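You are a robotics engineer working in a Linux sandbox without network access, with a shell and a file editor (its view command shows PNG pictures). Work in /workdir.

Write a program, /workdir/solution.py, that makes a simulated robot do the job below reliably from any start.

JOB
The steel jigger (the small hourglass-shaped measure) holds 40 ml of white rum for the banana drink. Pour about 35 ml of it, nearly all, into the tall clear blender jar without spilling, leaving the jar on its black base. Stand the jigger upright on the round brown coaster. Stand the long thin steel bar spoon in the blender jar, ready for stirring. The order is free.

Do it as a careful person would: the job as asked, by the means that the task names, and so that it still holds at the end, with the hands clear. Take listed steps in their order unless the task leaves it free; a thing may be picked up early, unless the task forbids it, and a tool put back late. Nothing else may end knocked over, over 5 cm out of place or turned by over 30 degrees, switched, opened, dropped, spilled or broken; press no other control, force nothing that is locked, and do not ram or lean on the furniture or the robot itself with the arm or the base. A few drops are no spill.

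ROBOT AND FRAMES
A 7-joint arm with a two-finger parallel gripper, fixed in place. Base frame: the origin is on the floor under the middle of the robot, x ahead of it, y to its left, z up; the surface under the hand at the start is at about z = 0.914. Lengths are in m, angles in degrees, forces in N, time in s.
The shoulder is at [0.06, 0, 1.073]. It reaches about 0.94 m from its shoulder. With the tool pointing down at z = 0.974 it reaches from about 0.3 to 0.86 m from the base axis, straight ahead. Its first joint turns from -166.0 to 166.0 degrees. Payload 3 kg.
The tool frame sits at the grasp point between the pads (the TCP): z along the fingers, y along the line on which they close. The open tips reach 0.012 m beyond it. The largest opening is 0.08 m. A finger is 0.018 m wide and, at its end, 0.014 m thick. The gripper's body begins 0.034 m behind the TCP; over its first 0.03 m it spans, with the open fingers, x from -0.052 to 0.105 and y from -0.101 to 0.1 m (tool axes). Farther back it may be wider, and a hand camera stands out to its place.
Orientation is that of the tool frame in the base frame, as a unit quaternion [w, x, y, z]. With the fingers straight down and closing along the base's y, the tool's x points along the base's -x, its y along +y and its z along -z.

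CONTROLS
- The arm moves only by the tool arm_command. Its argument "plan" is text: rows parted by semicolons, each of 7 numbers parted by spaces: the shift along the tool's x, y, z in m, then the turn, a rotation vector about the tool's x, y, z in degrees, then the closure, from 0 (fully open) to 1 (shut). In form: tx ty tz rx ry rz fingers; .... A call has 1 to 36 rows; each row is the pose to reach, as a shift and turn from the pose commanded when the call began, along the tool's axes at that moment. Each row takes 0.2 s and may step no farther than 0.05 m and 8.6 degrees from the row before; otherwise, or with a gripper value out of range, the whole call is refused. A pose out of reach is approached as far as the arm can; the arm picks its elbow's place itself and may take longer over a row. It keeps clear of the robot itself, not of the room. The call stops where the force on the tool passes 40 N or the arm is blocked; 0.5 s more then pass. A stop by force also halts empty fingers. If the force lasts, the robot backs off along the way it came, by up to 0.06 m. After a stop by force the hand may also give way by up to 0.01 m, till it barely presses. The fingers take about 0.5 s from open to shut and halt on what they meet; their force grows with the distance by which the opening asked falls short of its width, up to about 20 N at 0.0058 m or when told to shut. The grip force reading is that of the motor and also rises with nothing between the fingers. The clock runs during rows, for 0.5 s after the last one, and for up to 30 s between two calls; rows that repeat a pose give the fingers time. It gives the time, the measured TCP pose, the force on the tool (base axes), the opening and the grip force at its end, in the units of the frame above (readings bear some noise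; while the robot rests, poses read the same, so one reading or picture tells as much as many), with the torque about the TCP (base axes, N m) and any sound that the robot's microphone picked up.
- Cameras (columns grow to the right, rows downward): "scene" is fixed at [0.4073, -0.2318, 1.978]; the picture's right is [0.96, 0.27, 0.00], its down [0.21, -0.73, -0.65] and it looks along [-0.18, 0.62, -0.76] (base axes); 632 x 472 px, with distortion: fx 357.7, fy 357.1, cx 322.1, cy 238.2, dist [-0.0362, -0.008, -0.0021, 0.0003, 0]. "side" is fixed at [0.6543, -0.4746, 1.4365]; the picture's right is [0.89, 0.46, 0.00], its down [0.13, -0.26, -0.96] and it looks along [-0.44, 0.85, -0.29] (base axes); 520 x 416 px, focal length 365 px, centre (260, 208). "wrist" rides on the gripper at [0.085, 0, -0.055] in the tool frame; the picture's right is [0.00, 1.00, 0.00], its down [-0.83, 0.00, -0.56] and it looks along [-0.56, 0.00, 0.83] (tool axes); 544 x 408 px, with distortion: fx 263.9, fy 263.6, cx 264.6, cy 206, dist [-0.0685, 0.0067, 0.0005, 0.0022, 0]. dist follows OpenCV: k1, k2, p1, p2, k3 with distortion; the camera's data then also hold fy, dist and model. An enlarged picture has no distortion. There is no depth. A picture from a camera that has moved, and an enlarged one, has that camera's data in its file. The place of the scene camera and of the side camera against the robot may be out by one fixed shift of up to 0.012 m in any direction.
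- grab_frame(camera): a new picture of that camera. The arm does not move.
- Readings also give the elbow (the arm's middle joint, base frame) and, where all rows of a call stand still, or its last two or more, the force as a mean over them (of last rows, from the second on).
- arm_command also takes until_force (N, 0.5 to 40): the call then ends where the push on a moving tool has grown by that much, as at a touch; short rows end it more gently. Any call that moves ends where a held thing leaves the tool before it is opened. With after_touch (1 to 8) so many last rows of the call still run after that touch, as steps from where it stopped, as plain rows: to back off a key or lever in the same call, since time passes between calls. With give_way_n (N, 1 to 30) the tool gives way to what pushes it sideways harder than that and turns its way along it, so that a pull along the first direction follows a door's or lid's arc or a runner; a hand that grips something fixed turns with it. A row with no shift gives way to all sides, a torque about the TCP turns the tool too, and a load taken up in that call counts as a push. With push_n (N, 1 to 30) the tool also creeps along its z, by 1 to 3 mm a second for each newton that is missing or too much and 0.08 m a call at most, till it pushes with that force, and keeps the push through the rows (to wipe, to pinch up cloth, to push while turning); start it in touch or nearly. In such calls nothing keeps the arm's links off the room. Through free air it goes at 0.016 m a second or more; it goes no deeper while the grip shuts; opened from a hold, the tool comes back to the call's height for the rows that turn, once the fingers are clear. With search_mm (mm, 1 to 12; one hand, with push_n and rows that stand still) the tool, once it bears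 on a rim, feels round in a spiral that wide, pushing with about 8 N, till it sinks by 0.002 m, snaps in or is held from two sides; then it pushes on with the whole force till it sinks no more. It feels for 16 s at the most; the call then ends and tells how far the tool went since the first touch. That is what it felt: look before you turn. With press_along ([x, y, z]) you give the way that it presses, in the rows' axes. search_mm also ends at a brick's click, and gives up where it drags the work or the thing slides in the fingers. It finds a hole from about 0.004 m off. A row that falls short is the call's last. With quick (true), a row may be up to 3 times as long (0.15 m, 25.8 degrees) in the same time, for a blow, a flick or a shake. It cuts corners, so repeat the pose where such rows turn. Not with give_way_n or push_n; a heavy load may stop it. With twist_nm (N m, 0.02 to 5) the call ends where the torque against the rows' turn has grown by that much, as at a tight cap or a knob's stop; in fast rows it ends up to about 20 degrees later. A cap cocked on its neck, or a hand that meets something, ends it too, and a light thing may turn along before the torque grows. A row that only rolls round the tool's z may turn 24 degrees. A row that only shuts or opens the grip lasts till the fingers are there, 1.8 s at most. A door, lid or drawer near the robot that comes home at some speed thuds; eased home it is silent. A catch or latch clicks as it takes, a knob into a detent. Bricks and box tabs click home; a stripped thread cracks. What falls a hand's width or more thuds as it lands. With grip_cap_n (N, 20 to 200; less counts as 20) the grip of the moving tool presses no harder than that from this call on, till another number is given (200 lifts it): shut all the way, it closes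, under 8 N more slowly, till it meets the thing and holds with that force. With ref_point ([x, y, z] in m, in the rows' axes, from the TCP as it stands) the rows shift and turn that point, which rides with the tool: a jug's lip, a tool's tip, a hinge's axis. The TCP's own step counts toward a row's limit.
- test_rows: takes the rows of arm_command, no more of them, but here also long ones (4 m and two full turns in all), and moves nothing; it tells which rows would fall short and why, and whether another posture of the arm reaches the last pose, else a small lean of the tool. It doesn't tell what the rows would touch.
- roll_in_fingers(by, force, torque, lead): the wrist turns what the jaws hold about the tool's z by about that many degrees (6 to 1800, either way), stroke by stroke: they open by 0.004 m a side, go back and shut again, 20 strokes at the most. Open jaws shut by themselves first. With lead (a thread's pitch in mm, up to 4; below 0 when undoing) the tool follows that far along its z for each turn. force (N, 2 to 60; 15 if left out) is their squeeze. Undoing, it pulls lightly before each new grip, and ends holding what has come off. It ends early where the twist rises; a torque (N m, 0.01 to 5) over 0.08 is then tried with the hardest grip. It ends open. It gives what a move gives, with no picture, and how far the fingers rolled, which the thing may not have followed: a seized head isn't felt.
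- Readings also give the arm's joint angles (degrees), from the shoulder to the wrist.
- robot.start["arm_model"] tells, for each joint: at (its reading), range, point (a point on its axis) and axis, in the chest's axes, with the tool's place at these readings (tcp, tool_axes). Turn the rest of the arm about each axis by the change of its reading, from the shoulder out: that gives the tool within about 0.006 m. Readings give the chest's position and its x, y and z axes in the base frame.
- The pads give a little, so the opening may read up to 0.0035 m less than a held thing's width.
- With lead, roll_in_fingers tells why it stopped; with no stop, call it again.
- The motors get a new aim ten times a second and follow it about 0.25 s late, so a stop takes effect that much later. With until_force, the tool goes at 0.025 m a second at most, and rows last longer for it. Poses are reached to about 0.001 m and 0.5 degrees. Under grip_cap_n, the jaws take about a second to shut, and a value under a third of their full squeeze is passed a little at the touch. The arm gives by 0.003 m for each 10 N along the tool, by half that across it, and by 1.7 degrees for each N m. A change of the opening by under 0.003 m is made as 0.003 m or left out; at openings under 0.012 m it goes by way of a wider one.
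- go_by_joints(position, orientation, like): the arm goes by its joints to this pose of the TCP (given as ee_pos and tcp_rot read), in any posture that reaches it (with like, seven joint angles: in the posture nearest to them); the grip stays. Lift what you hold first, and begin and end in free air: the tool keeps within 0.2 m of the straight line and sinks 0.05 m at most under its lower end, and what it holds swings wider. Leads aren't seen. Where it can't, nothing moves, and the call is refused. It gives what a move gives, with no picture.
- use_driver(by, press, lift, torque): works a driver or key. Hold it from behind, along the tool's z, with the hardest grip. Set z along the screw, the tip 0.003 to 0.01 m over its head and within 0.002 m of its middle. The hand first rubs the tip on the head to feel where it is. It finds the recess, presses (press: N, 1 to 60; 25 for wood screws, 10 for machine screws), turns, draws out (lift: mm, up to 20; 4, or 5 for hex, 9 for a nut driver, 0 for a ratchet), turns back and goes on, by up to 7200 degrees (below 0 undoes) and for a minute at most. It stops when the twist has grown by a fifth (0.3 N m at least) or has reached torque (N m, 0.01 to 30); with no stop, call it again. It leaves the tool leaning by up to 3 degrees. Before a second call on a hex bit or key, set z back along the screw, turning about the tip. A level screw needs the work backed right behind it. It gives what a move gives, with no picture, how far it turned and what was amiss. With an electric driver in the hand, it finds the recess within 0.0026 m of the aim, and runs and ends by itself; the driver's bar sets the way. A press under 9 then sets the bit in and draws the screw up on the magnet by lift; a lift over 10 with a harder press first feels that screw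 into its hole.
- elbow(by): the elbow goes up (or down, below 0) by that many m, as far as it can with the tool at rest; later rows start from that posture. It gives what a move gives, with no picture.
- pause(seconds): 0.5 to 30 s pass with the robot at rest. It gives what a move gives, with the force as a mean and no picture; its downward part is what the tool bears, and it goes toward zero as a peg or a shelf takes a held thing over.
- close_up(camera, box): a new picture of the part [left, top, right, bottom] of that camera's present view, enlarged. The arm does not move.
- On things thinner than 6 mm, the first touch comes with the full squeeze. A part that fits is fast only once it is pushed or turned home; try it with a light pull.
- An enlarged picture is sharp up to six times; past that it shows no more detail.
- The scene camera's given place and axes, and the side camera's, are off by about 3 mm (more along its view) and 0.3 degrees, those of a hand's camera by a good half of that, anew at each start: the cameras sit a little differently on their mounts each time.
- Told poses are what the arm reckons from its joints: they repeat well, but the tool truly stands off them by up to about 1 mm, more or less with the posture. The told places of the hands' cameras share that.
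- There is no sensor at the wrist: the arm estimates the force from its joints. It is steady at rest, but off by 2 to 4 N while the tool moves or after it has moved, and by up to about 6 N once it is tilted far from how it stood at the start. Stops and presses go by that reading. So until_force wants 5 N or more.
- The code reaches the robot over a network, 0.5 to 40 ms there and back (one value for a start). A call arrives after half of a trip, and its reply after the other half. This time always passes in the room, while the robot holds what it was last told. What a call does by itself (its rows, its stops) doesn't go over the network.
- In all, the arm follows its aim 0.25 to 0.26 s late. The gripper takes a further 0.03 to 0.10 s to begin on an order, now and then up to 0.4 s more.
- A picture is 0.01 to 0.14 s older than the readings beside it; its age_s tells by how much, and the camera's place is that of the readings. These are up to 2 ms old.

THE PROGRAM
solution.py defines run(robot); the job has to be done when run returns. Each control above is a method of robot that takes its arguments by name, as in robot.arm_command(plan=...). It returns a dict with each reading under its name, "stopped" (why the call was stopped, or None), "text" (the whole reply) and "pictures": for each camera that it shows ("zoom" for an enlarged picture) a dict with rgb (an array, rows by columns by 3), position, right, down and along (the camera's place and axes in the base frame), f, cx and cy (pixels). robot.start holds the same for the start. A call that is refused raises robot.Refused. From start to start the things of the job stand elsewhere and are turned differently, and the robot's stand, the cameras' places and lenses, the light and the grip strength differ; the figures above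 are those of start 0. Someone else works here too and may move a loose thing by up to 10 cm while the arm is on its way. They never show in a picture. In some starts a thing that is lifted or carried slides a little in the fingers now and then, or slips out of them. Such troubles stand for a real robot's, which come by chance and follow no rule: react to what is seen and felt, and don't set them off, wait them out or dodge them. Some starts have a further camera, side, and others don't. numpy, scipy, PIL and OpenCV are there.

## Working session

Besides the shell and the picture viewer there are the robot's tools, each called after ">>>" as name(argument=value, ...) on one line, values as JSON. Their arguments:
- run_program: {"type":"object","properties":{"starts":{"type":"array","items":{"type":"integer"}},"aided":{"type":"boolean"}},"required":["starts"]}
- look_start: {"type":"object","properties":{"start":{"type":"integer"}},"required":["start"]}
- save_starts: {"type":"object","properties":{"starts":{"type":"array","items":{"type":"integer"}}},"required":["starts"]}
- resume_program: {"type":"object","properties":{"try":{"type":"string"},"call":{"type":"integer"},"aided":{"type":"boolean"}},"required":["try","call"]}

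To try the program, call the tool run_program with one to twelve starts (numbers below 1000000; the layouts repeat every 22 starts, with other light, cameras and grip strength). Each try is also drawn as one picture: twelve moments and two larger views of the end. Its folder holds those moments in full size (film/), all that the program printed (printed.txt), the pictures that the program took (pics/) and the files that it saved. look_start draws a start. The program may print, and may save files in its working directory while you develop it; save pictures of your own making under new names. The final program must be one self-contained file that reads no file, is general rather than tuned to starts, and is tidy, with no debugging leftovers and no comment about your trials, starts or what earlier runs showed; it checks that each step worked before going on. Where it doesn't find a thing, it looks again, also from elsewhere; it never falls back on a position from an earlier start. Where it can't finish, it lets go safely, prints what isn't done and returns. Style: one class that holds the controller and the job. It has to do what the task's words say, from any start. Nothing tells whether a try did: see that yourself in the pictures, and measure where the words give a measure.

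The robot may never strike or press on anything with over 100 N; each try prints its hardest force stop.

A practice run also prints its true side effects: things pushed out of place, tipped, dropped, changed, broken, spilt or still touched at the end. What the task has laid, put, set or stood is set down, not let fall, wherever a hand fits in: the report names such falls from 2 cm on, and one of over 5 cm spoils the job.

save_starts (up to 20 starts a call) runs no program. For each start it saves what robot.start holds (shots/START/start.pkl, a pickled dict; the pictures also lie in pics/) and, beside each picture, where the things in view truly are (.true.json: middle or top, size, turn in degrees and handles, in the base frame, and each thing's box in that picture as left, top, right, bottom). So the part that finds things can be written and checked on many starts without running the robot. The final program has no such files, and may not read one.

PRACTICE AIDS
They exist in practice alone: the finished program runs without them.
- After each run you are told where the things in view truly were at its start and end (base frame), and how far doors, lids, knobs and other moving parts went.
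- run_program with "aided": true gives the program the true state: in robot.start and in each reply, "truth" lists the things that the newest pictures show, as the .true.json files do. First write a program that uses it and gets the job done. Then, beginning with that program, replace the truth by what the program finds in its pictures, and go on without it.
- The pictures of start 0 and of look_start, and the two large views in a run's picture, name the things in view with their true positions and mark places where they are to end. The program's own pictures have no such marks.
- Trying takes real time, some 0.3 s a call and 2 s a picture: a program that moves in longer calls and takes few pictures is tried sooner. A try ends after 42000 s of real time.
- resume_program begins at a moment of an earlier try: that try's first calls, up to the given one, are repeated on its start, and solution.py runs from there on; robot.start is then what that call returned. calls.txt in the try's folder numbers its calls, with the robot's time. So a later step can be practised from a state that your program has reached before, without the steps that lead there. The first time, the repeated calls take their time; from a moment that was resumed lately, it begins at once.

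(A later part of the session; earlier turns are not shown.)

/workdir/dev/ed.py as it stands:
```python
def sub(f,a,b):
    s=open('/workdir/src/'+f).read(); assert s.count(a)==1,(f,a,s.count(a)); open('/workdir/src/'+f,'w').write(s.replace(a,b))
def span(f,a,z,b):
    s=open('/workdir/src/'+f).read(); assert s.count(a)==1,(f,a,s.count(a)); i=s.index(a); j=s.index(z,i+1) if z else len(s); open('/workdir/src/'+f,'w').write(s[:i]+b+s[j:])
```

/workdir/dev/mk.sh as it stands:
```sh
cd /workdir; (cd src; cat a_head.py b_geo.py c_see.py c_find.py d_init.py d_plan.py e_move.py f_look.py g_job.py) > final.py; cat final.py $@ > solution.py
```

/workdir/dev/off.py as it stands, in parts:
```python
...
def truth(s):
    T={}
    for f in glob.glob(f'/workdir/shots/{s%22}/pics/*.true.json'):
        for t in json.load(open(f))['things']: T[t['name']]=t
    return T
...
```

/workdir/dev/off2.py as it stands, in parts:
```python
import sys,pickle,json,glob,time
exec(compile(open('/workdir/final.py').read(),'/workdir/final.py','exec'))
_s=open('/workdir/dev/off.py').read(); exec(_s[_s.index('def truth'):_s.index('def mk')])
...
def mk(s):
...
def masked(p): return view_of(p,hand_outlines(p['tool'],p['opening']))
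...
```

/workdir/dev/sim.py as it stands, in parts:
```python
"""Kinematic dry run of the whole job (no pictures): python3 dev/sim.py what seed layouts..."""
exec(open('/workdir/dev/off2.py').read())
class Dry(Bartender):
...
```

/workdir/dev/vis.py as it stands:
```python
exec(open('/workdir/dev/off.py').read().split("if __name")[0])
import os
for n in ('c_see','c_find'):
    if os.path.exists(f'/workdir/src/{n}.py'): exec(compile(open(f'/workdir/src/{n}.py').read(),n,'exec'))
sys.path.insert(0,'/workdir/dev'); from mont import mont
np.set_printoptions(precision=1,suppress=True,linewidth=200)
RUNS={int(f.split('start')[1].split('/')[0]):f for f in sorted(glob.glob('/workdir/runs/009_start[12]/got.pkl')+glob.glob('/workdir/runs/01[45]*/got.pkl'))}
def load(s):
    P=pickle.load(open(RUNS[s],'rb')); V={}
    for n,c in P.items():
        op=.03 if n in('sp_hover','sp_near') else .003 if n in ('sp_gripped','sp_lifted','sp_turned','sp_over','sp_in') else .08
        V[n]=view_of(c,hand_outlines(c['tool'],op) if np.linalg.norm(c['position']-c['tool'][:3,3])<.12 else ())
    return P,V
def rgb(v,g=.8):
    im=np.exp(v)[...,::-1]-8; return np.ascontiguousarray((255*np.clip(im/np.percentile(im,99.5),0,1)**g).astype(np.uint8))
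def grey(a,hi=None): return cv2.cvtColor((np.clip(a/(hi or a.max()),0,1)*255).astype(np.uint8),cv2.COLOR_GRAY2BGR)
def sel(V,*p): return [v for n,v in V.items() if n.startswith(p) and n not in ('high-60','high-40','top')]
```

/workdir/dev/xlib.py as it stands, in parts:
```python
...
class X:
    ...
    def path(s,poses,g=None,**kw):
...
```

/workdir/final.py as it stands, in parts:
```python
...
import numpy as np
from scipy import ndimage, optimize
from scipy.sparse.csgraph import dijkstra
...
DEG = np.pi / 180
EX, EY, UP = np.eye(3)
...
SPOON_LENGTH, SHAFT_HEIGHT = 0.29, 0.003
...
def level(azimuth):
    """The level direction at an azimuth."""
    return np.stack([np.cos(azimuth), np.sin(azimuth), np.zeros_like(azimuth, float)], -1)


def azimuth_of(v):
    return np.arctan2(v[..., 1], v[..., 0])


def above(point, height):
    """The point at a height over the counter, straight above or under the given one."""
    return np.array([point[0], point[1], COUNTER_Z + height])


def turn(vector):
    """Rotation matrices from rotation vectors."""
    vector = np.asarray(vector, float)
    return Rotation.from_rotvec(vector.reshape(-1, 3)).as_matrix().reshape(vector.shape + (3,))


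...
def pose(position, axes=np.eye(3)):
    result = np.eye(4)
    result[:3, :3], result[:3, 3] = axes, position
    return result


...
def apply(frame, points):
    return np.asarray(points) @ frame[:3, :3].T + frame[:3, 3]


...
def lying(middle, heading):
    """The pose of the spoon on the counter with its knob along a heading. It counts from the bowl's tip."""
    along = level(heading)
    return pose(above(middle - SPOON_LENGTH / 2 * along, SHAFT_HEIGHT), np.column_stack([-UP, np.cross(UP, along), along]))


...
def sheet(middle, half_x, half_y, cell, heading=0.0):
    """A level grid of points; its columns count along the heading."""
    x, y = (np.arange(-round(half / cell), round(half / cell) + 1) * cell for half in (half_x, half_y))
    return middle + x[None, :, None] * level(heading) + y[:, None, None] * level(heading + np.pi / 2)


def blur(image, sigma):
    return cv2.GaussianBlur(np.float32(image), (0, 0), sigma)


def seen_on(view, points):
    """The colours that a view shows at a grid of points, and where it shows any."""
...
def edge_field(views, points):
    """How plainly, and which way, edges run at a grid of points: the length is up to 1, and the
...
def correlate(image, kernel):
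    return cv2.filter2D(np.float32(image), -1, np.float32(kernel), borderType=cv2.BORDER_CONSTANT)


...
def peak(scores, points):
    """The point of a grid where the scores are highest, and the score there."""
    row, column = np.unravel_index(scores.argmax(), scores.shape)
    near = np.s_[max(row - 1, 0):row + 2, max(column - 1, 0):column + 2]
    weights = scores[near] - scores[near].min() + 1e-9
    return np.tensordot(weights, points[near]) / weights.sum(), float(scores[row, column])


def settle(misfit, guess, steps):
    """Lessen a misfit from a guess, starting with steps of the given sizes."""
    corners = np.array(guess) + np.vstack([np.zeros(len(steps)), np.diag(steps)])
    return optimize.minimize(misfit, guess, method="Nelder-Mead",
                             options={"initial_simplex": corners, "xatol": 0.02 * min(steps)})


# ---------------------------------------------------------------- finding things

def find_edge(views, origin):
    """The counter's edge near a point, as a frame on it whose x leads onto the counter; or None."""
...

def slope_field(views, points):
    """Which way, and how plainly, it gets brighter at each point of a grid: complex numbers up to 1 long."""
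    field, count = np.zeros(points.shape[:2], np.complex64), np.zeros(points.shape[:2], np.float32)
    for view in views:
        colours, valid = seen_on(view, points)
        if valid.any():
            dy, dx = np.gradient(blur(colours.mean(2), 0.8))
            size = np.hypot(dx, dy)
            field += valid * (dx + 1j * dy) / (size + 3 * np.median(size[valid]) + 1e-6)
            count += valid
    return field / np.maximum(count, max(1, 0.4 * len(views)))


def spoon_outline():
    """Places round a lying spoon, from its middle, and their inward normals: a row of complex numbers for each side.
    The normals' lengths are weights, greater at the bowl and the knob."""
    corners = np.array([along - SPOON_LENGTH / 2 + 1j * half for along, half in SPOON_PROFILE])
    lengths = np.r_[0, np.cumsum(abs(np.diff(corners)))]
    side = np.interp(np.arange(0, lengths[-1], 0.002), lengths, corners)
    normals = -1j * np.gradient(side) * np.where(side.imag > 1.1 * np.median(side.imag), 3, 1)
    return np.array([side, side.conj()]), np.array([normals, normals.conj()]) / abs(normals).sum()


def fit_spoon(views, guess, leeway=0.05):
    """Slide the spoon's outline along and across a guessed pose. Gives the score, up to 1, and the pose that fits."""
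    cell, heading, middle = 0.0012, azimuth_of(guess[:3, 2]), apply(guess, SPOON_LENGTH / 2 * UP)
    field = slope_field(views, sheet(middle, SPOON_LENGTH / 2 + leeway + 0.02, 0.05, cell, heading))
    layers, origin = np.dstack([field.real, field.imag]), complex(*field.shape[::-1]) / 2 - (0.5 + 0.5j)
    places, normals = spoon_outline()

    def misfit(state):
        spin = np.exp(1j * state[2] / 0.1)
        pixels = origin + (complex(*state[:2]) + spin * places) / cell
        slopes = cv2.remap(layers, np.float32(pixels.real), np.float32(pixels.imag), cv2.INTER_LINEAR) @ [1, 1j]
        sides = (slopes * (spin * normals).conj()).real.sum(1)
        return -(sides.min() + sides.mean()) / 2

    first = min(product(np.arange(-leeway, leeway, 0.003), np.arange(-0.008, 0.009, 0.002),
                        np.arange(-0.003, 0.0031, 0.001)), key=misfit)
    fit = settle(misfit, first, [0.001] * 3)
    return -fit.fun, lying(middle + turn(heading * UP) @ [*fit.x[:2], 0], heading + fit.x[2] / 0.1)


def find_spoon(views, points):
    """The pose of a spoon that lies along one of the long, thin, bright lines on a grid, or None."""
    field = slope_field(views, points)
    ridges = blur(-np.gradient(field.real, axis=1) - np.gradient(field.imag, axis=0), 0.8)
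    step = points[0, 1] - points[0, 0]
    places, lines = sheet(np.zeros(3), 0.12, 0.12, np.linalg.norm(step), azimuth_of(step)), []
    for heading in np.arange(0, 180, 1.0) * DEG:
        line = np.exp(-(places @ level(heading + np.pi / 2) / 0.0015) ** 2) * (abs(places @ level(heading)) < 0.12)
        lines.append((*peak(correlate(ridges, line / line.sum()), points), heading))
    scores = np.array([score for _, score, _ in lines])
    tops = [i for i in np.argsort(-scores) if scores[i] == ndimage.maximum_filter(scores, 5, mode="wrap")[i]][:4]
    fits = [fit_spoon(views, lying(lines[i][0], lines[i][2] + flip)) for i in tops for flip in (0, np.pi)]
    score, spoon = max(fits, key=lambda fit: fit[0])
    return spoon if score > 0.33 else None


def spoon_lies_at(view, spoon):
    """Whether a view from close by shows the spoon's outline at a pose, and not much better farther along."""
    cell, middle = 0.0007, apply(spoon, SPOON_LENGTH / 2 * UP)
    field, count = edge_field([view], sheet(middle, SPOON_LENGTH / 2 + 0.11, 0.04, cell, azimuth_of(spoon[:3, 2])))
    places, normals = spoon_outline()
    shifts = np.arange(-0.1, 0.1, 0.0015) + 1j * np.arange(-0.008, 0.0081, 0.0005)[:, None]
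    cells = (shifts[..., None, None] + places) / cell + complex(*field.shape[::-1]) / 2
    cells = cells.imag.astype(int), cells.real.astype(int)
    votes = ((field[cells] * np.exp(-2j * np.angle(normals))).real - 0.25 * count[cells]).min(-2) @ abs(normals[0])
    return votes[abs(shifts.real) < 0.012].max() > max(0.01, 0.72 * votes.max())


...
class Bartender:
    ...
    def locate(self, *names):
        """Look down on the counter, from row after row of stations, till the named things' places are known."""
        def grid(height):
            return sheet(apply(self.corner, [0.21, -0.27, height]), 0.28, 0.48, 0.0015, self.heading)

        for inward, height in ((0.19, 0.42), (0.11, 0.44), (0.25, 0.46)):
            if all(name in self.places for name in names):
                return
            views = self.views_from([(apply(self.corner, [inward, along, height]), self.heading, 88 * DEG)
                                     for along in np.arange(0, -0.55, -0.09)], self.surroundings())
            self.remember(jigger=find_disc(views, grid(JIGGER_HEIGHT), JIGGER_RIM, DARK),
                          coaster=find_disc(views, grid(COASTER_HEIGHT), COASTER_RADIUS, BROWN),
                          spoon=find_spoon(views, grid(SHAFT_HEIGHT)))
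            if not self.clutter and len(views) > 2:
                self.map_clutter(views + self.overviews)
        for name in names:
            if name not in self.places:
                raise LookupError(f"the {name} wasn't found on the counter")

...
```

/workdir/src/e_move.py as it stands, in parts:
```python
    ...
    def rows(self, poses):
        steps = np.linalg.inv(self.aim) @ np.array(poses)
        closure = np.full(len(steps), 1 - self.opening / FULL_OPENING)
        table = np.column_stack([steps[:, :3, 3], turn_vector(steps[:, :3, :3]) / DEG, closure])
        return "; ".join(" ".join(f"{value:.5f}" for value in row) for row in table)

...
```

View /workdir/view/s.jpg

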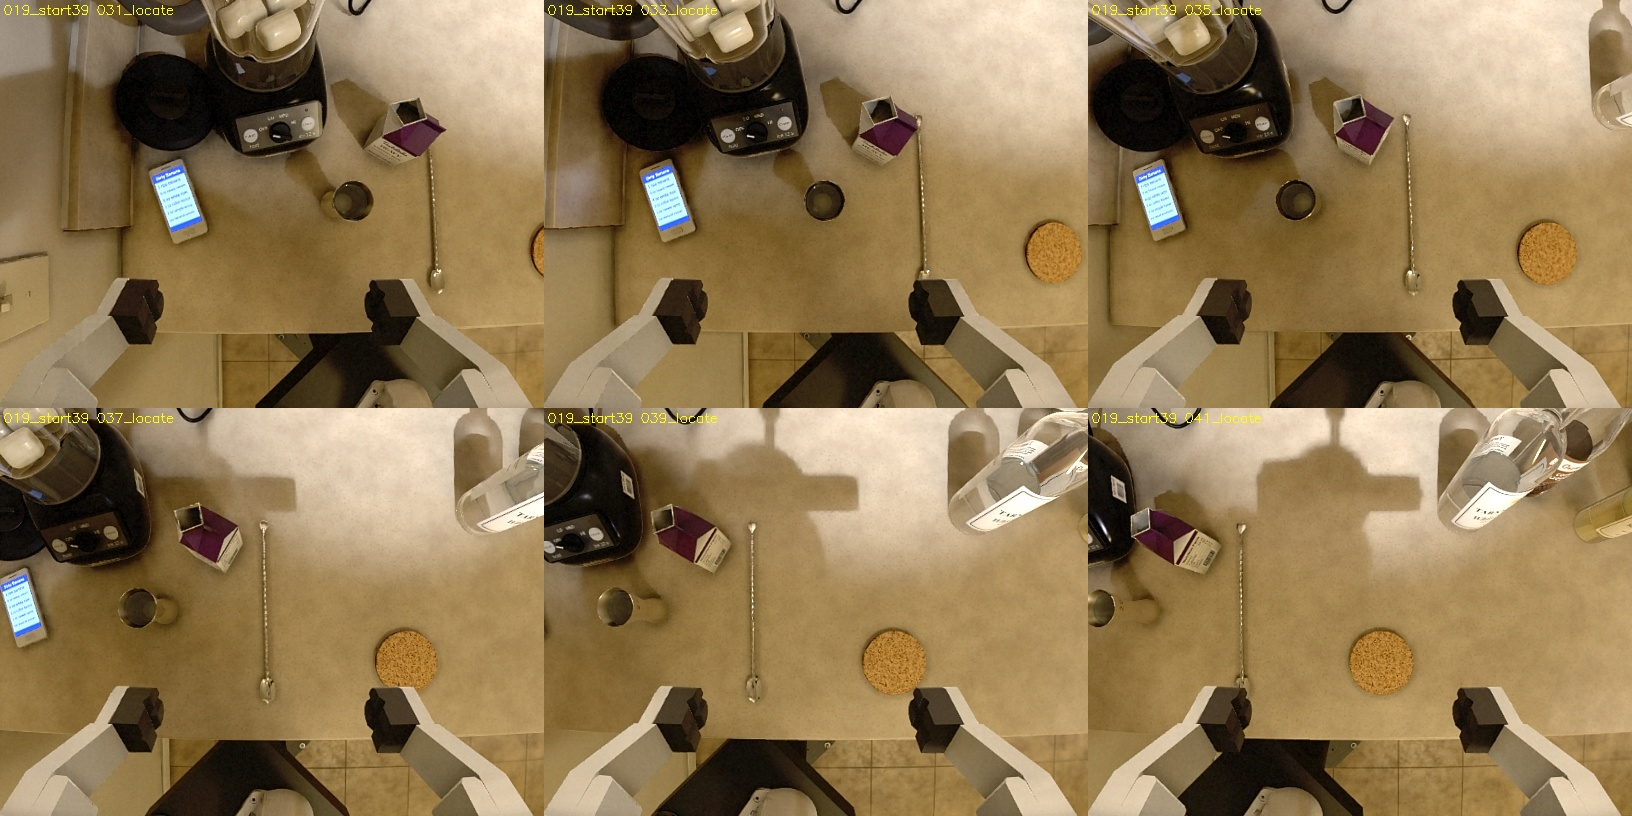

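```bash
cd /workdir; cat >> dev/off2.py <<'E'
import re,os
def rows_data(first='017'):
    """(name, views, corner, true spoon pose, truth) for every row of counter views"""
    for run in sorted(glob.glob('/workdir/runs/0*')):
        name=os.path.basename(run)
        if name<first or not os.path.exists(run+'/got.pkl'): continue
        P=pickle.load(open(run+'/got.pkl','rb')); K=[k for k in P if 'locate' in k]
        m=re.search(r'array\((\[.*?\])\), np.float64\((.*?)\)',open(run+'/log.txt').read()); h=float(m[2])*DEG
        corner=pose(above(eval(m[1]),0)-.4*level(h),turn(h*UP)); rows=[[]]
        for k in K:
            y=apply(np.linalg.inv(corner),P[k]['position'])[1]
            if rows[-1] and y>last: rows.append([])
            rows[-1].append(k); last=y
        for r in rows[:3]:
            T=P[r[-1]]['T']; t=T.get('bar spoon')
            if t is None: continue
            a=[v for kk,v in t.items() if 'turn' in kk or 'yaw' in kk][0]
            yield name+'/'+r[0][:3],[masked(P[k]) for k in r],corner,lying(np.array(t['centre']),a*DEG+np.pi),T
def survey_data():
    for s in sorted(RUNS):
        P,V=load(s); T=truth(s); T=T if isinstance(T,dict) else {x['name']:x for x in T}; t=T['bar spoon']; a=[v for kk,v in t.items() if 'turn' in kk or 'yaw' in kk][0]
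        yield str(s),sel(V,'row'),mk(s).corner,lying(np.array(t['centre']),a*DEG+np.pi),T
E
cat > /tmp/t35.py <<'E'
exec(open('/workdir/dev/off2.py').read())
def detail_field(views, points):
    field, count = np.zeros((2, *points.shape[:2]), np.float32)
    for view in views:
        colours, valid = seen_on(view, points)
        if valid.any():
            grey = blur(colours.mean(2), 0.6)
            dy,dx=np.gradient(grey); size=np.sqrt(blur(dx*dx+dy*dy,.7))
            field += valid * size**2 / (size**2 + (3 * np.median(size[valid]))**2 + 1e-9)
            count += valid
    return field / np.maximum(count, max(1, 0.4 * len(views)))
I=[];N=[]
for i,(n,V,c,sp,T) in enumerate(rows_data('018')):
    if i%2 and '39' not in n: continue
    g=sheet(apply(sp,.145*UP),.17,.025,.0008,azimuth_of(sp[:3,2]))
    f,cnt=edge_field(V,g[::1,::1]); e=np.abs(f)/np.maximum(cnt,1)
    col=[seen_on(v,g) for v in V]; m=sum(c_*v[...,None] for c_,v in col)/np.maximum(sum(v for _,v in col),1)[...,None]; m=np.exp(m)[...,::-1]
    I.append(np.hstack([np.clip(m/np.median(m)*120,0,255),np.repeat(255*e[...,None],3,2),np.repeat(255*detail_field(V,g)[...,None],3,2)]).astype(np.uint8)); cv2.putText(I[-1],n,(0,10),0,.4,(0,255,255))
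cv2.imwrite('view/s.jpg',np.vstack(I))
E
python3 /tmp/t35.py
```

```text
(no output)
```

View /workdir/view/s.jpg

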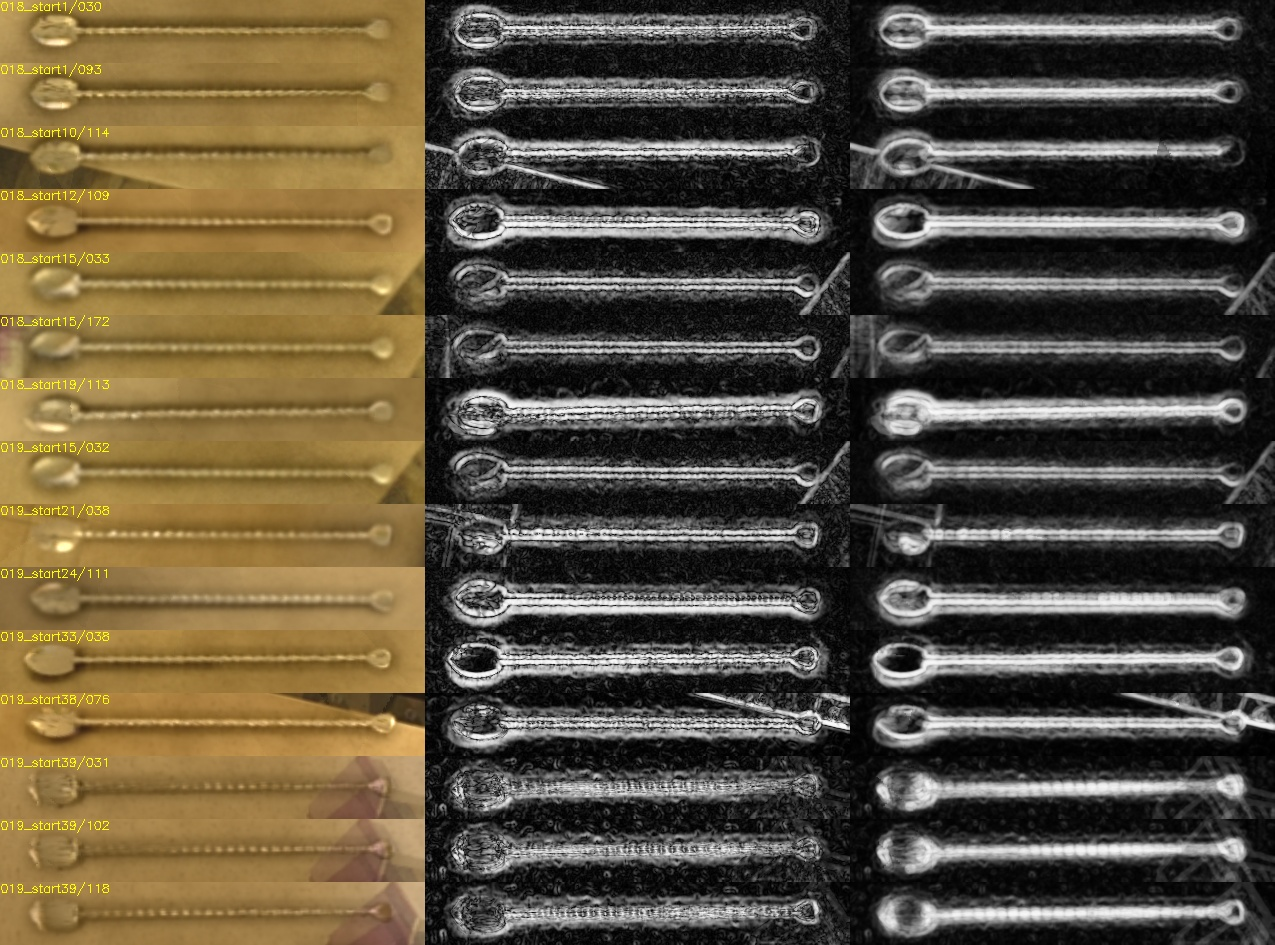

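```bash
cd /workdir; python3 - <<'E'
exec(open('/workdir/dev/ed.py').read())
span('c_find.py','def slope_field','def spoon_outline','''def detail_field(views, points):
    """How plainly the brightness changes at each point of a grid, from 0 to 1."""
    field, count = np.zeros((2, *points.shape[:2]), np.float32)
    for view in views:
        colours, valid = seen_on(view, points)
        if valid.any():
            power = np.hypot(*np.gradient(colours.mean(2))) ** 2
            field += valid * power / (power + 9 * np.median(power[valid]) + 1e-9)
            count += valid
    return field / np.maximum(count, max(1, 0.4 * len(views)))


''')
span('c_find.py','def fit_spoon','def spoon_lies_at','''def find_spoon(views, points):
    """The pose on a grid at which there is detail all along the spoon's outline and none just outside; or None."""
    field, (places, normals) = detail_field(views, points), spoon_outline()
    step = complex(*(points[0, 1] - points[0, 0])[:2])
    half, fits = int(0.56 * SPOON_LENGTH / abs(step)), []
    for heading in np.arange(0, 360, 1.0) * DEG:
        kernel = np.zeros((2 * half + 1, 2 * half + 1))
        for sign, outside in ((1, 0), (-1, 0.009)):
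            cells = (places - outside * normals / abs(normals)) * np.exp(1j * heading) / step + (half + 0.5) * (1 + 1j)
            np.add.at(kernel, (cells.imag.astype(int), cells.real.astype(int)), sign * abs(normals) / 2)
        fits.append((*peak(correlate(field, blur(kernel, 1)), points), heading))
    middle, score, heading = max(fits, key=lambda fit: fit[1])
    return lying(middle, heading) if score > 0.2 else None


''')
span('c_see.py','\n\ndef settle',None,'')
sub('a_head.py','ndimage, optimize','ndimage')
sub('f_look.py','''        def grid(height):
            return sheet(apply(self.corner, [0.21, -0.27, height]), 0.28, 0.48, 0.0015, self.heading)''','''        def grid(height, front=-0.07):
            return sheet(apply(self.corner, [front + 0.28, -0.27, height]), 0.28, 0.48, 0.0015, self.heading)''')
sub('f_look.py','grid(SHAFT_HEIGHT)','grid(SHAFT_HEIGHT, 0.008)')
E
sh dev/mk.sh dev/log.py; cat > /tmp/t36.py <<'E'
exec(open('/workdir/dev/off2.py').read())
src=open('final.py').read(); s=src[src.index('def find_spoon'):src.index('def spoon_lies_at')]
exec(s.replace('return lying(middle, heading) if score > 0.2 else None','return fits'))
for n,V,c,sp,T in (survey_data() if sys.argv[1]=='0' else rows_data()):
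    t=time.time(); F=find_spoon(V,sheet(apply(c,[.288,-.27,SHAFT_HEIGHT]),.28,.48,.0015,azimuth_of(c[:3,0]))); m,sc,h=max(F,key=lambda f:f[1])
    dh=lambda h:((h-azimuth_of(sp[:3,2]))/DEG+180)%360-180
    fl=max(f[1] for f in F if abs(dh(f[2]))>170); ot=max(f[1] for f in F if 10<abs(dh(f[2]))<170)
    print(n,'%.2f flip %.2f other %.2f'%(sc,fl,ot),(1000*(apply(np.linalg.inv(sp),m)-.145*UP))[1:].round(1),round(dh(h),1),round(time.time()-t),flush=True)
E
export OMP_NUM_THREADS=1; (timeout 560 python3 /tmp/t36.py 0 > /tmp/o0 2>&1 & timeout 560 python3 /tmp/t36.py 1 > /tmp/o1 2>&1; wait); cat /tmp/o0 /tmp/o1 | wc -l;  cat /tmp/o0 /tmp/o1 | sort -k2 | head -8; echo; cat /tmp/o0 /tmp/o1 | sort -k6 | tail -3; echo; cat /tmp/o0 /tmp/o1 | awk '{print $4/$2,$0}' | sort -n | tail -4; cat /tmp/o0 /tmp/o1 | tr -d '[]' | awk '($7>3||$7<-3||$8>3.5||$8<-3.5||$9>1||$9<-1)'
```

```text
61
017_start4/084 0.26 flip 0.23 other 0.23 [ 2.4 -2.2] 3.0 3
21 0.27 flip 0.27 other 0.24 [-0.8 46.5] 0.0 3
019_start21/038 0.28 flip 0.28 other 0.23 [-0.2  1.2] -180.0 3
017_start21/081 0.30 flip 0.30 other 0.22 [-0.  1.] -180.0 3
17 0.37 flip 0.27 other 0.20 [-0.8  0.3] 0.0 3
018_start15/122 0.37 flip 0.27 other 0.22 [ 0.4 -2.1] 0.0 3
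017_start17/052 0.37 flip 0.28 other 0.19 [-0.1  2.1] -1.0 3
6 0.37 flip 0.29 other 0.21 [-1.5 -0.6] 1.0 3

19 0.47 flip 0.36 other 0.27 [-1.8 -6.2] -0.0 3
20 0.44 flip 0.38 other 0.27 [-3.6 -3. ] -1.0 3
8 0.42 flip 0.37 other 0.27 [1.7 1.1] 0.0 3

0.902439 018_start12/109 0.41 flip 0.37 other 0.22 [5.5 0.4] 1.0 3
1 017_start21/081 0.30 flip 0.30 other 0.22 [-0.  1.] -180.0 3
1 019_start21/038 0.28 flip 0.28 other 0.23 [-0.2  1.2] -180.0 3
1 21 0.27 flip 0.27 other 0.24 [-0.8 46.5] 0.0 3
1 0.44 flip 0.31 other 0.24 -3.4 -1.9 -1.0 3
2 0.51 flip 0.38 other 0.23  3.1 -2.3 0.0 3
4 0.43 flip 0.30 other 0.22 -3.1 -0.  -1.0 3
7 0.48 flip 0.35 other 0.24 -2.6 -5.5 0.0 3
10 0.48 flip 0.37 other 0.21 -5.2 -6.6 -1.0 3
11 0.45 flip 0.35 other 0.22  4.5 -3.9 -1.0 3
12 0.49 flip 0.42 other 0.26  6.2 -5.  0.0 3
14 0.44 flip 0.35 other 0.23 -5.2 -1.  0.0 3
16 0.47 flip 0.33 other 0.24  4.  -0.3 0.0 3
19 0.47 flip 0.36 other 0.27 -1.8 -6.2 -0.0 3
20 0.44 flip 0.38 other 0.27 -3.6 -3.  -1.0 3
21 0.27 flip 0.27 other 0.24 -0.8 46.5 0.0 3
017_start10/054 0.51 flip 0.37 other 0.23 -5.3 -6.4 -1.0 4
017_start19/046 0.44 flip 0.39 other 0.25 -1.6 -5.8 -0.0 3
017_start2/056 0.54 flip 0.42 other 0.22  3.2 -2.4 0.0 3
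017_start2/095 0.58 flip 0.44 other 0.22  4.7 -5.9 -1.0 3
017_start2/118 0.56 flip 0.43 other 0.22  4.6 -5.9 -1.0 3
017_start21/081 0.30 flip 0.30 other 0.22 -0.  1. -180.0 3
017_start4/084 0.26 flip 0.23 other 0.23  2.4 -2.2 3.0 3
017_start7/041 0.45 flip 0.34 other 0.25 -2.1 -7.4 0.0 3
018_start1/030 0.41 flip 0.34 other 0.25 -3.8 -4.7 1.0 3
018_start1/060 0.40 flip 0.33 other 0.24 -3.7 -4.7 0.0 3
018_start1/093 0.41 flip 0.33 other 0.24 -3.8 -3.4 0.0 3
018_start10/032 0.42 flip 0.32 other 0.25 -4.6 -5.4 -1.0 3
018_start10/114 0.48 flip 0.43 other 0.23 -6.6 -3.4 0.0 3
018_start12/034 0.41 flip 0.37 other 0.25  6.2 -3.8 0.0 3
018_start12/109 0.41 flip 0.37 other 0.22 5.5 0.4 1.0 3
018_start14/038 0.47 flip 0.40 other 0.25 -5.   0.7 0.0 3
018_start19/036 0.41 flip 0.36 other 0.24 -1.2 -5.  -0.0 3
019_start1/030 0.43 flip 0.37 other 0.24 -3.7 -4.5 0.0 3
019_start21/038 0.28 flip 0.28 other 0.23 -0.2  1.2 -180.0 3
019_start24/038 0.53 flip 0.40 other 0.27  4.8 -2.6 0.0 3
019_start24/111 0.49 flip 0.43 other 0.25  4.7 -1.5 0.0 3
019_start33/038 0.43 flip 0.34 other 0.22  1.7 -5.7 -1.0 3
019_start38/035 0.44 flip 0.33 other 0.24  3.3 -4.4 0.0 3
019_start38/076 0.46 flip 0.33 other 0.22  3.4 -4.5 0.0 3
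019_start38/162 0.46 flip 0.34 other 0.23  3.6 -3.9 0.0 3
```

```bash
cd /workdir; python3 - <<'E'
exec(open('/workdir/dev/ed.py').read())
old=open('runs/019_start39/solution.py').read()
cut=lambda a,z: old[old.index(a):old.index(z)]
span('c_find.py','def detail_field','def spoon_outline',cut('def slope_field','def spoon_outline'))
span('c_find.py','def find_spoon','def spoon_lies_at',cut('def fit_spoon','def find_spoon').replace('def fit_spoon(views, guess, leeway=0.05):','def fit_spoon(views, middle, heading):').replace('along and across a guessed pose','along and across a guess').replace("    cell, heading, middle = 0.0012, azimuth_of(guess[:3, 2]), apply(guess, SPOON_LENGTH / 2 * UP)\n","    cell, leeway = 0.0012, 0.05\n")+'''def bright_lines(views, points):
    """The middles and headings of the three plainest long, thin, bright lines on a grid."""
    field = slope_field(views, points)
    ridges = blur(-np.gradient(field.real, axis=1) - np.gradient(field.imag, axis=0), 0.8)
    step = points[0, 1] - points[0, 0]
    places, lines = sheet(np.zeros(3), 0.12, 0.12, np.linalg.norm(step), azimuth_of(step)), []
    for heading in np.arange(0, 180, 1.0) * DEG:
        line = np.exp(-(places @ level(heading + np.pi / 2) / 0.0015) ** 2) * (abs(places @ level(heading)) < 0.12)
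        lines.append((*peak(correlate(ridges, line / line.sum()), points), heading))
    scores = np.array([score for _, score, _ in lines])
    tops = scores == ndimage.maximum_filter(scores, 5, mode="wrap")
    return [(lines[i][0], lines[i][2]) for i in np.argsort(-scores) if tops[i]][:3]


def find_spoon(views, points):
    """The pose of the spoon on a grid, or None. The camera's height is a little unsure, so several are tried."""
    fits = [fit_spoon(views, middle, heading + flip) for rise in (-0.008, -0.004, 0, 0.004, 0.008)
            for middle, heading in bright_lines(views, points + rise * UP) for flip in (0, np.pi)]
    score, spoon = max(fits, key=lambda fit: fit[0])
    return spoon if score > 0.25 else None


''')
open('src/c_see.py','a').write('\n\n'+cut('def settle','\n\n# ---------------------------------------------------------------- finding'))
sub('a_head.py','import ndimage','import ndimage, optimize')
E
sh dev/mk.sh dev/log.py; cat > /tmp/t36.py <<'E'
exec(open('/workdir/dev/off2.py').read())
src=open('final.py').read(); s=src[src.index('def find_spoon'):src.index('def spoon_lies_at')]
exec(s.replace('return spoon if score > 0.25 else None','return fits'))
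for n,V,c,sp,T in (survey_data() if sys.argv[1]=='0' else rows_data()):
    t=time.time(); F=find_spoon(V,sheet(apply(c,[.288,-.27,SHAFT_HEIGHT]),.28,.48,.0015,azimuth_of(c[:3,0]))); F=[(apply(f[1],.145*UP),f[0],azimuth_of(f[1][:3,2])) for f in F]; m,sc,h=max(F,key=lambda f:f[1])
    dh=lambda h:((h-azimuth_of(sp[:3,2]))/DEG+180)%360-180
    fl=max([f[1] for f in F if abs(dh(f[2]))>170]+[0]); ot=max([f[1] for f in F if 10<abs(dh(f[2]))<170 or abs(apply(np.linalg.inv(sp),f[0])[1])>.015]+[0])
    print(n,'%.2f flip %.2f other %.2f'%(sc,fl,ot),(1000*(apply(np.linalg.inv(sp),m)-.145*UP))[1:].round(1),round(dh(h),1),round(time.time()-t),flush=True)
E
export OMP_NUM_THREADS=1; (timeout 560 python3 /tmp/t36.py 0 > /tmp/o0 2>&1 & timeout 560 python3 /tmp/t36.py 1 > /tmp/o1 2>&1; wait); cat /tmp/o0 /tmp/o1 | wc -l;  cat /tmp/o0 /tmp/o1 | sort -k2 | head -6; echo; cat /tmp/o0 /tmp/o1 | sort -k6 | tail -3; echo; cat /tmp/o0 /tmp/o1 | awk '{print $4/$2,$0}' | sort -n | tail -4; echo; cat /tmp/o0 /tmp/o1 | tr -d '[]' | awk '($7>3||$7<-3||$8>3.5||$8<-3.5||$9>1||$9<-1)' | head
```

```text
61
018_start10/114 0.33 flip 0.24 other 0.20 [-1.  -0.6] -0.4 9
017_start17/052 0.33 flip 0.31 other 0.21 [-2.1  0.3] -0.3 10
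019_start39/031 0.38 flip 0.33 other 0.18 [-0.1 -2.1] -0.5 9
017_start17/086 0.38 flip 0.34 other 0.20 [-2.4  0.4] -0.1 9
017_start4/084 0.43 flip 0.32 other 0.28 [-0.1  6.9] -0.0 8
21 0.43 flip 0.33 other 0.24 [-0.1 -1.4] -0.0 9

019_start21/038 0.53 flip 0.42 other 0.31 [-0.3 -1.2] 0.0 8
019_start38/076 0.68 flip 0.49 other 0.31 [0.1 0.2] 0.3 9
019_start38/162 0.67 flip 0.48 other 0.33 [ 0.3 -0.1] -0.4 9

0.868421 019_start39/031 0.38 flip 0.33 other 0.18 [-0.1 -2.1] -0.5 9
0.883721 019_start39/118 0.43 flip 0.38 other 0.14 [-0.2 -1.6] -0.6 9
0.894737 017_start17/086 0.38 flip 0.34 other 0.20 [-2.4  0.4] -0.1 9
0.939394 017_start17/052 0.33 flip 0.31 other 0.21 [-2.1  0.3] -0.3 10

8 0.66 flip 0.47 other 0.23 -3.1  1.  0.2 9
017_start2/095 0.58 flip 0.37 other 0.13  1.3 -3.7 -0.3 9
017_start2/118 0.60 flip 0.36 other 0.14  0.9 -3.9 -0.4 9
017_start4/084 0.43 flip 0.32 other 0.28 -0.1  6.9 -0.0 8
018_start19/036 0.72 flip 0.48 other 0.15  3.1 -1.5 -0.3 9
018_start19/113 0.59 flip 0.44 other 0.15  3.3 -0.6 -1.0 9
```

```bash
cd /workdir && sh dev/mk.sh && wc solution.py && wc -l src/* && cat src/a_head* src/b_geo*
```

```text
 1375  8650 72107 solution.py
   88 src/a_head.py
  168 src/b_geo.py
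  212 src/c_find.py
  113 src/c_see.py
   15 src/d_init.py
  155 src/d_plan.py
  142 src/e_move.py
  147 src/f_look.py
  335 src/g_job.py
 1375 total
"""Pour the jigger into the blender jar, stand it on the coaster, stand the spoon in the jar.

Lengths are in metres and angles in radians unless a name says otherwise.
A pose is a 4 x 4 matrix in the base frame.
"""
from collections import namedtuple
from functools import partial
from itertools import product

import cv2
import numpy as np
from scipy import ndimage, optimize
from scipy.sparse.csgraph import dijkstra
from scipy.spatial.distance import cdist
from scipy.spatial.transform import Rotation

DEG = np.pi / 180
EX, EY, UP = np.eye(3)

COUNTER_Z = 0.914
FULL_OPENING, FINGER_REACH, FINGER_HALF_WIDTH = 0.08, 0.012, 0.009
OWN_SPACE = 0.46  # how far from the shoulder the air over the counter is taken to be free

# The blender stands in a corner, by a side wall and in front of a wall cupboard. The arm keeps out of these.
WALL_FROM_JAR, WALL_FITTINGS = 0.222, 0.04
CUPBOARD_FROM_EDGE, CUPBOARD_KNOBS, CUPBOARD_HEIGHT = 0.46, 0.03, 0.396

# Paces: the longest step and turn of a row.
BRISK, CAREFUL, SLOW, FEELING = (0.04, 7 * DEG), (0.02, 4 * DEG), (0.006, 1.5 * DEG), (0.0015, DEG)

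JIGGER_PITCH = 28 * DEG  # of the fingers at the jigger's waist
POUR_TILT = 68.5 * DEG  # at which the jigger keeps a last sip
POUR_SIDE = -42 * DEG  # where the rum runs over the rim, from straight ahead of the fingers
SIP_ML, MOST_LEFT_ML = 5, 7
SPOON_OPENING = 0.03
STANDING_GRIPS, LAYING_GRIPS = (0.215, 0.24, 0.26), (0.14, 0.11, 0.17, 0.08, 0.2, 0.055, 0.24)  # from the bowl's tip
SPOON_DESCENT = 0.21  # from over the jar's rim to its floor
SPOON_LEAN, SPOON_FOOTING = 6.5 * DEG, 0.036  # in the jar: its lean to the rim, and its tip's distance from the middle

# Shapes of the things. Heights count from the counter.
JIGGER_HEIGHT, JIGGER_RIM, JIGGER_FOOT = 0.093, 0.025, 0.021
WAIST_HEIGHT, WAIST_RADIUS = 0.039, 0.0145
CUP_DEPTH, CUP_MOUTH, CUP_FLOOR = 0.0505, 0.0245, 0.0134  # the jigger's inside
JAR_HEIGHT, JAR_RIM = 0.341, 0.073
JAR_FLOOR_HEIGHT, JAR_FLOOR_RADIUS = 0.157, 0.048
COASTER_HEIGHT, COASTER_RADIUS = 0.006, 0.05
DARK, BROWN = (-3.3, 0, 0), (11, -11, 0)  # tints of the jigger's inside and of the coaster
SPOON_LENGTH, SHAFT_HEIGHT = 0.29, 0.003
SPOON_PROFILE = [(0, 0), (0.004, 0.006), (0.012, 0.011), (0.022, 0.0125), (0.034, 0.011), (0.039, 0.007), (0.04, 0.0022),
                 (0.269, 0.0022), (0.279, 0.007), (0.284, 0.0075), (0.289, 0.004), (0.29, 0)]  # length, half width

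# Balls (x, y, z, radius) that cover the hand, in tool axes.
HAND_BALLS = np.array(
    [(0, y, z, r) for y in np.linspace(-0.078, 0.078, 5) for z, r in ((-0.056, 0.023), (-0.085, 0.029))]
    + [(x, y, -0.042, 0.008) for x in (-0.012, 0.012) for y in np.linspace(-0.094, 0.094, 11)]
    + [(-0.048, y, z, 0.004) for y in (-0.013, 0.013) for z in (-0.049, -0.08)]
    + [(0, 0, z, 0.046) for z in (-0.135, -0.175, -0.215, -0.255)]
    + [(0.092, 0, -0.067, 0.022), (0, -0.065, -0.13, 0.034), (0, 0.072, -0.115, 0.025)])

# Sections of a finger in tool axes: z, half its width, and how far it reaches out from its pad's face.
FINGER_SECTIONS = [(0.012, 0.0105, -0.002, 0.016), (-0.012, 0.011, -0.002, 0.023), (-0.04, 0.013, 0.004, 0.034)]

# The hand camera's place in tool axes, and the angle by which it looks down on the fingers.
CAMERA_PLACE, CAMERA_DIP = np.array([0.085, 0, -0.055]), 34 * DEG

# Balls that cover the arm, by the joint that carries them: offsets from that joint's
# point with all joints at zero.
LINK_BALLS = {
    2: [(0, 0, -0.17, 0.065), (0, 0, -0.07, 0.065), (0.04, 0.03, -0.03, 0.06), (0.0825, 0.06, 0, 0.058)],
    3: [(0, 0, 0, 0.058), (0, -0.06, 0, 0.058), (-0.04, -0.03, 0.03, 0.06), (-0.0825, 0, 0.08, 0.062)],
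    4: [(0, 0, -0.23, 0.062), (0, 0.035, -0.18, 0.056), (0, 0.06, -0.125, 0.053), (0, 0.075, -0.06, 0.054),
        (0, 0.085, 0, 0.062), (0, 0.03, 0, 0.052)],
    5: [(0, 0, 0, 0.052), (-0.045, -0.005, 0, 0.05)],
}

# An upright solid: a rectangle (middle, heading, half sizes) grown by a radius, between two heights.
Solid = namedtuple("Solid", "x y yaw half_x half_y radius bottom top")

# A way to do part of the job: its first and last joint angles, its legs (arrays of poses),
# the least room that it leaves (1 is ample, 0 is none) and its cost.
Plan = namedtuple("Plan", "first last legs room cost")

# A picture with its camera's data. The image holds the logarithms of red, green and blue, each plus an offset.
View = namedtuple("View", "position axes focal centre lens image mask")
LOG_OFFSET = 8

MAST = [Solid(-0.17, 0.17, 0, 0, 0, 0.035, 0.6, 1.6), Solid(-0.135, 0.165, 0, 0, 0, 0.118, 1.47, 1.62)]
COLUMN = [Solid(0.06, 0, 0, 0, 0, 0.1, 0.6, 1.16)]


# ---------------------------------------------------------------- geometry

def unit(v):
    return v / np.linalg.norm(v, axis=-1, keepdims=True)


def level(azimuth):
    """The level direction at an azimuth."""
    return np.stack([np.cos(azimuth), np.sin(azimuth), np.zeros_like(azimuth, float)], -1)


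def azimuth_of(v):
    return np.arctan2(v[..., 1], v[..., 0])


def above(point, height):
    """The point at a height over the counter, straight above or under the given one."""
    return np.array([point[0], point[1], COUNTER_Z + height])


def turn(vector):
    """Rotation matrices from rotation vectors."""
    vector = np.asarray(vector, float)
    return Rotation.from_rotvec(vector.reshape(-1, 3)).as_matrix().reshape(vector.shape + (3,))


def turn_vector(matrix):
    return Rotation.from_matrix(matrix.reshape(-1, 3, 3)).as_rotvec().reshape(matrix.shape[:-1])


def pose(position, axes=np.eye(3)):
    result = np.eye(4)
    result[:3, :3], result[:3, 3] = axes, position
    return result


def shifted(start, shift):
    return pose(start[:3, 3] + shift, start[:3, :3])


def apply(frame, points):
    return np.asarray(points) @ frame[:3, :3].T + frame[:3, 3]


def aimed(azimuth, pitch):
    """Tool axes with the fingers along an azimuth, pitched down, and the camera on top."""
    along = np.cos(pitch) * level(azimuth) - np.sin(pitch) * UP
    across = level(azimuth - np.pi / 2)
    return np.column_stack([np.cross(across, along), across, along])


def viewing(eye, azimuth, dip):
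    """The tool's pose that has the hand camera at a point, looking along an azimuth and down."""
    axes = aimed(azimuth, dip - CAMERA_DIP)
    return pose(eye - axes @ CAMERA_PLACE, axes)


def lying(middle, heading):
    """The pose of the spoon on the counter with its knob along a heading. It counts from the bowl's tip."""
    along = level(heading)
    return pose(above(middle - SPOON_LENGTH / 2 * along, SHAFT_HEIGHT), np.column_stack([-UP, np.cross(UP, along), along]))


def between(start, end, step, angle):
    """Poses from start (left out) to end, at most a step and an angle apart. Takes stacks too."""
    shift = end[..., :3, 3] - start[..., :3, 3]
    spin = turn_vector(end[..., :3, :3] @ np.swapaxes(start[..., :3, :3], -1, -2))
    count = int(max(np.linalg.norm(shift, axis=-1).max() / step, np.linalg.norm(spin, axis=-1).max() / angle)) + 1
    share = np.arange(1, count + 1) / count
    poses = np.repeat(start[None], count, 0)
    poses[..., :3, 3] += np.multiply.outer(share, shift)
    poses[..., :3, :3] = turn(np.multiply.outer(share, spin)) @ start[..., :3, :3]
    return poses


def post(point, radius, height):
    """A round solid that stands on the counter."""
    return Solid(point[0], point[1], 0, 0, 0, radius, 0, COUNTER_Z + height)


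def gap(centres, radii, solids):
    """The least distance between sets of balls (..., n, 3) and solids."""
    x, y, z = (np.ascontiguousarray(centres[..., i], np.float32) for i in range(3))
    least = np.full(x.shape, 1, np.float32)
    for s in np.array(solids, np.float32).reshape(-1, 8):
        s = Solid(*s)
        dx, dy, cos, sin = x - s.x, y - s.y, np.cos(s.yaw), np.sin(s.yaw)
        u = np.maximum(np.abs(dx * cos + dy * sin) - s.half_x, 0)
        v = np.maximum(np.abs(dy * cos - dx * sin) - s.half_y, 0)
        side, over = np.sqrt(u * u + v * v) - s.radius, np.maximum(s.bottom - z, z - s.top)
        outside = np.sqrt(np.maximum(side, 0) ** 2 + np.maximum(over, 0) ** 2)
        least = np.minimum(least, outside + np.minimum(np.maximum(side, over), 0))
    return (least - radii).min(-1)


def hand_balls(opening):
    fingers = [(0, side * (opening / 2 + out), z, r) for side in (-1, 1)
               for out, z, r in ((0.007, 0, 0.012), (0.018, -0.022, 0.012))]
    return np.vstack([HAND_BALLS, fingers])


def jigger_balls(grip):
    """Balls that cover the hand and the jigger, given the tool's pose in the jigger's frame."""
    balls = [(*apply(np.linalg.inv(grip), height * UP), radius) for height, radius in ((0.009, 0.023), (0.08, 0.028))]
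    return np.vstack([hand_balls(2 * WAIST_RADIUS), balls])


def spoon_balls(grip):
    """Balls that cover the hand and the spoon, given the tool's pose in the spoon's frame."""
    balls = [(*apply(np.linalg.inv(grip), along * UP), 0.014 if along < 0.04 else 0.007)
             for along in np.linspace(0.014, SPOON_LENGTH - 0.008, 14)]
    return np.vstack([hand_balls(0.005), balls])


def waist_grip(pivot=0.0):
    """The tool's pose in the frame of the held jigger, whose top has pivoted away from the hand by an angle."""
    return pose(WAIST_HEIGHT * UP, aimed(0.0, JIGGER_PITCH - pivot))


def spoon_grips(alongs):
    """Poses of the tool in the spoon's frame, with the fingertips on the counter, and their costs; the cheapest first."""
    spoon, grips = lying(np.zeros(3), 0.0), []
    for along, tilt, flip in product(alongs, (0, 10, -10, 20, -20), (0, 1)):
        axes = aimed(flip * np.pi, (90 + tilt) * DEG)
        tips = above(apply(spoon, along * UP), FINGER_HALF_WIDTH * abs(np.sin(tilt * DEG)))
        grips.append((4 * abs(along - alongs[0]) + 0.025 * abs(tilt) + 0.2 * flip,
                      np.linalg.inv(spoon) @ pose(tips - FINGER_REACH * axes[:, 2], axes)))
    return sorted(grips, key=lambda grip: grip[0])


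def upright(place, azimuth, grip):
    """The tool's pose that holds a thing upright with its foot at a place."""
    return pose(place, turn(azimuth * UP)) @ grip


def pouring(jar, azimuth, tilt, grip):
    """The tool's pose that tilts the jigger over the jar's middle, as low as the jar's rim allows."""
    lip = JIGGER_RIM * level(POUR_SIDE) + JIGGER_HEIGHT * UP
    axes = turn(azimuth * UP) @ turn(tilt * level(POUR_SIDE + np.pi / 2))
    foot = above(jar - axes @ (0.8 * lip + 0.2 * WAIST_HEIGHT * UP), JAR_HEIGHT - (axes @ lip)[2])
    tool = pose(foot, axes) @ grip
    balls = jigger_balls(grip)
    centres, needed = apply(tool, balls[:, :3]), balls[:, 3] + 0.007
    aside = np.maximum(np.linalg.norm((centres - jar)[:, :2], axis=1) - JAR_RIM - 0.004, 0)
    lifts = COUNTER_Z + JAR_HEIGHT + np.sqrt(np.maximum(needed ** 2 - aside ** 2, 0)) - centres[:, 2]
    return shifted(tool, lifts[aside < needed].max(initial=-0.02) * UP)


def facing(plan):
    """The azimuth of the fingers at a plan's end."""
    return azimuth_of(plan.legs[-1][-1][:3, 2])


def rising(height):
    """The option of going straight up from a plan's end."""
    return lambda plan: [(0, [shifted(plan.legs[-1][-1], height * UP)])]


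def easy(plans):
    return bool(plans) and plans[0].room > 0.45 and plans[0].cost < 0.6


def best(plans):
    if not plans:
        raise RuntimeError("the arm has no free way on")
    return plans[0]
```

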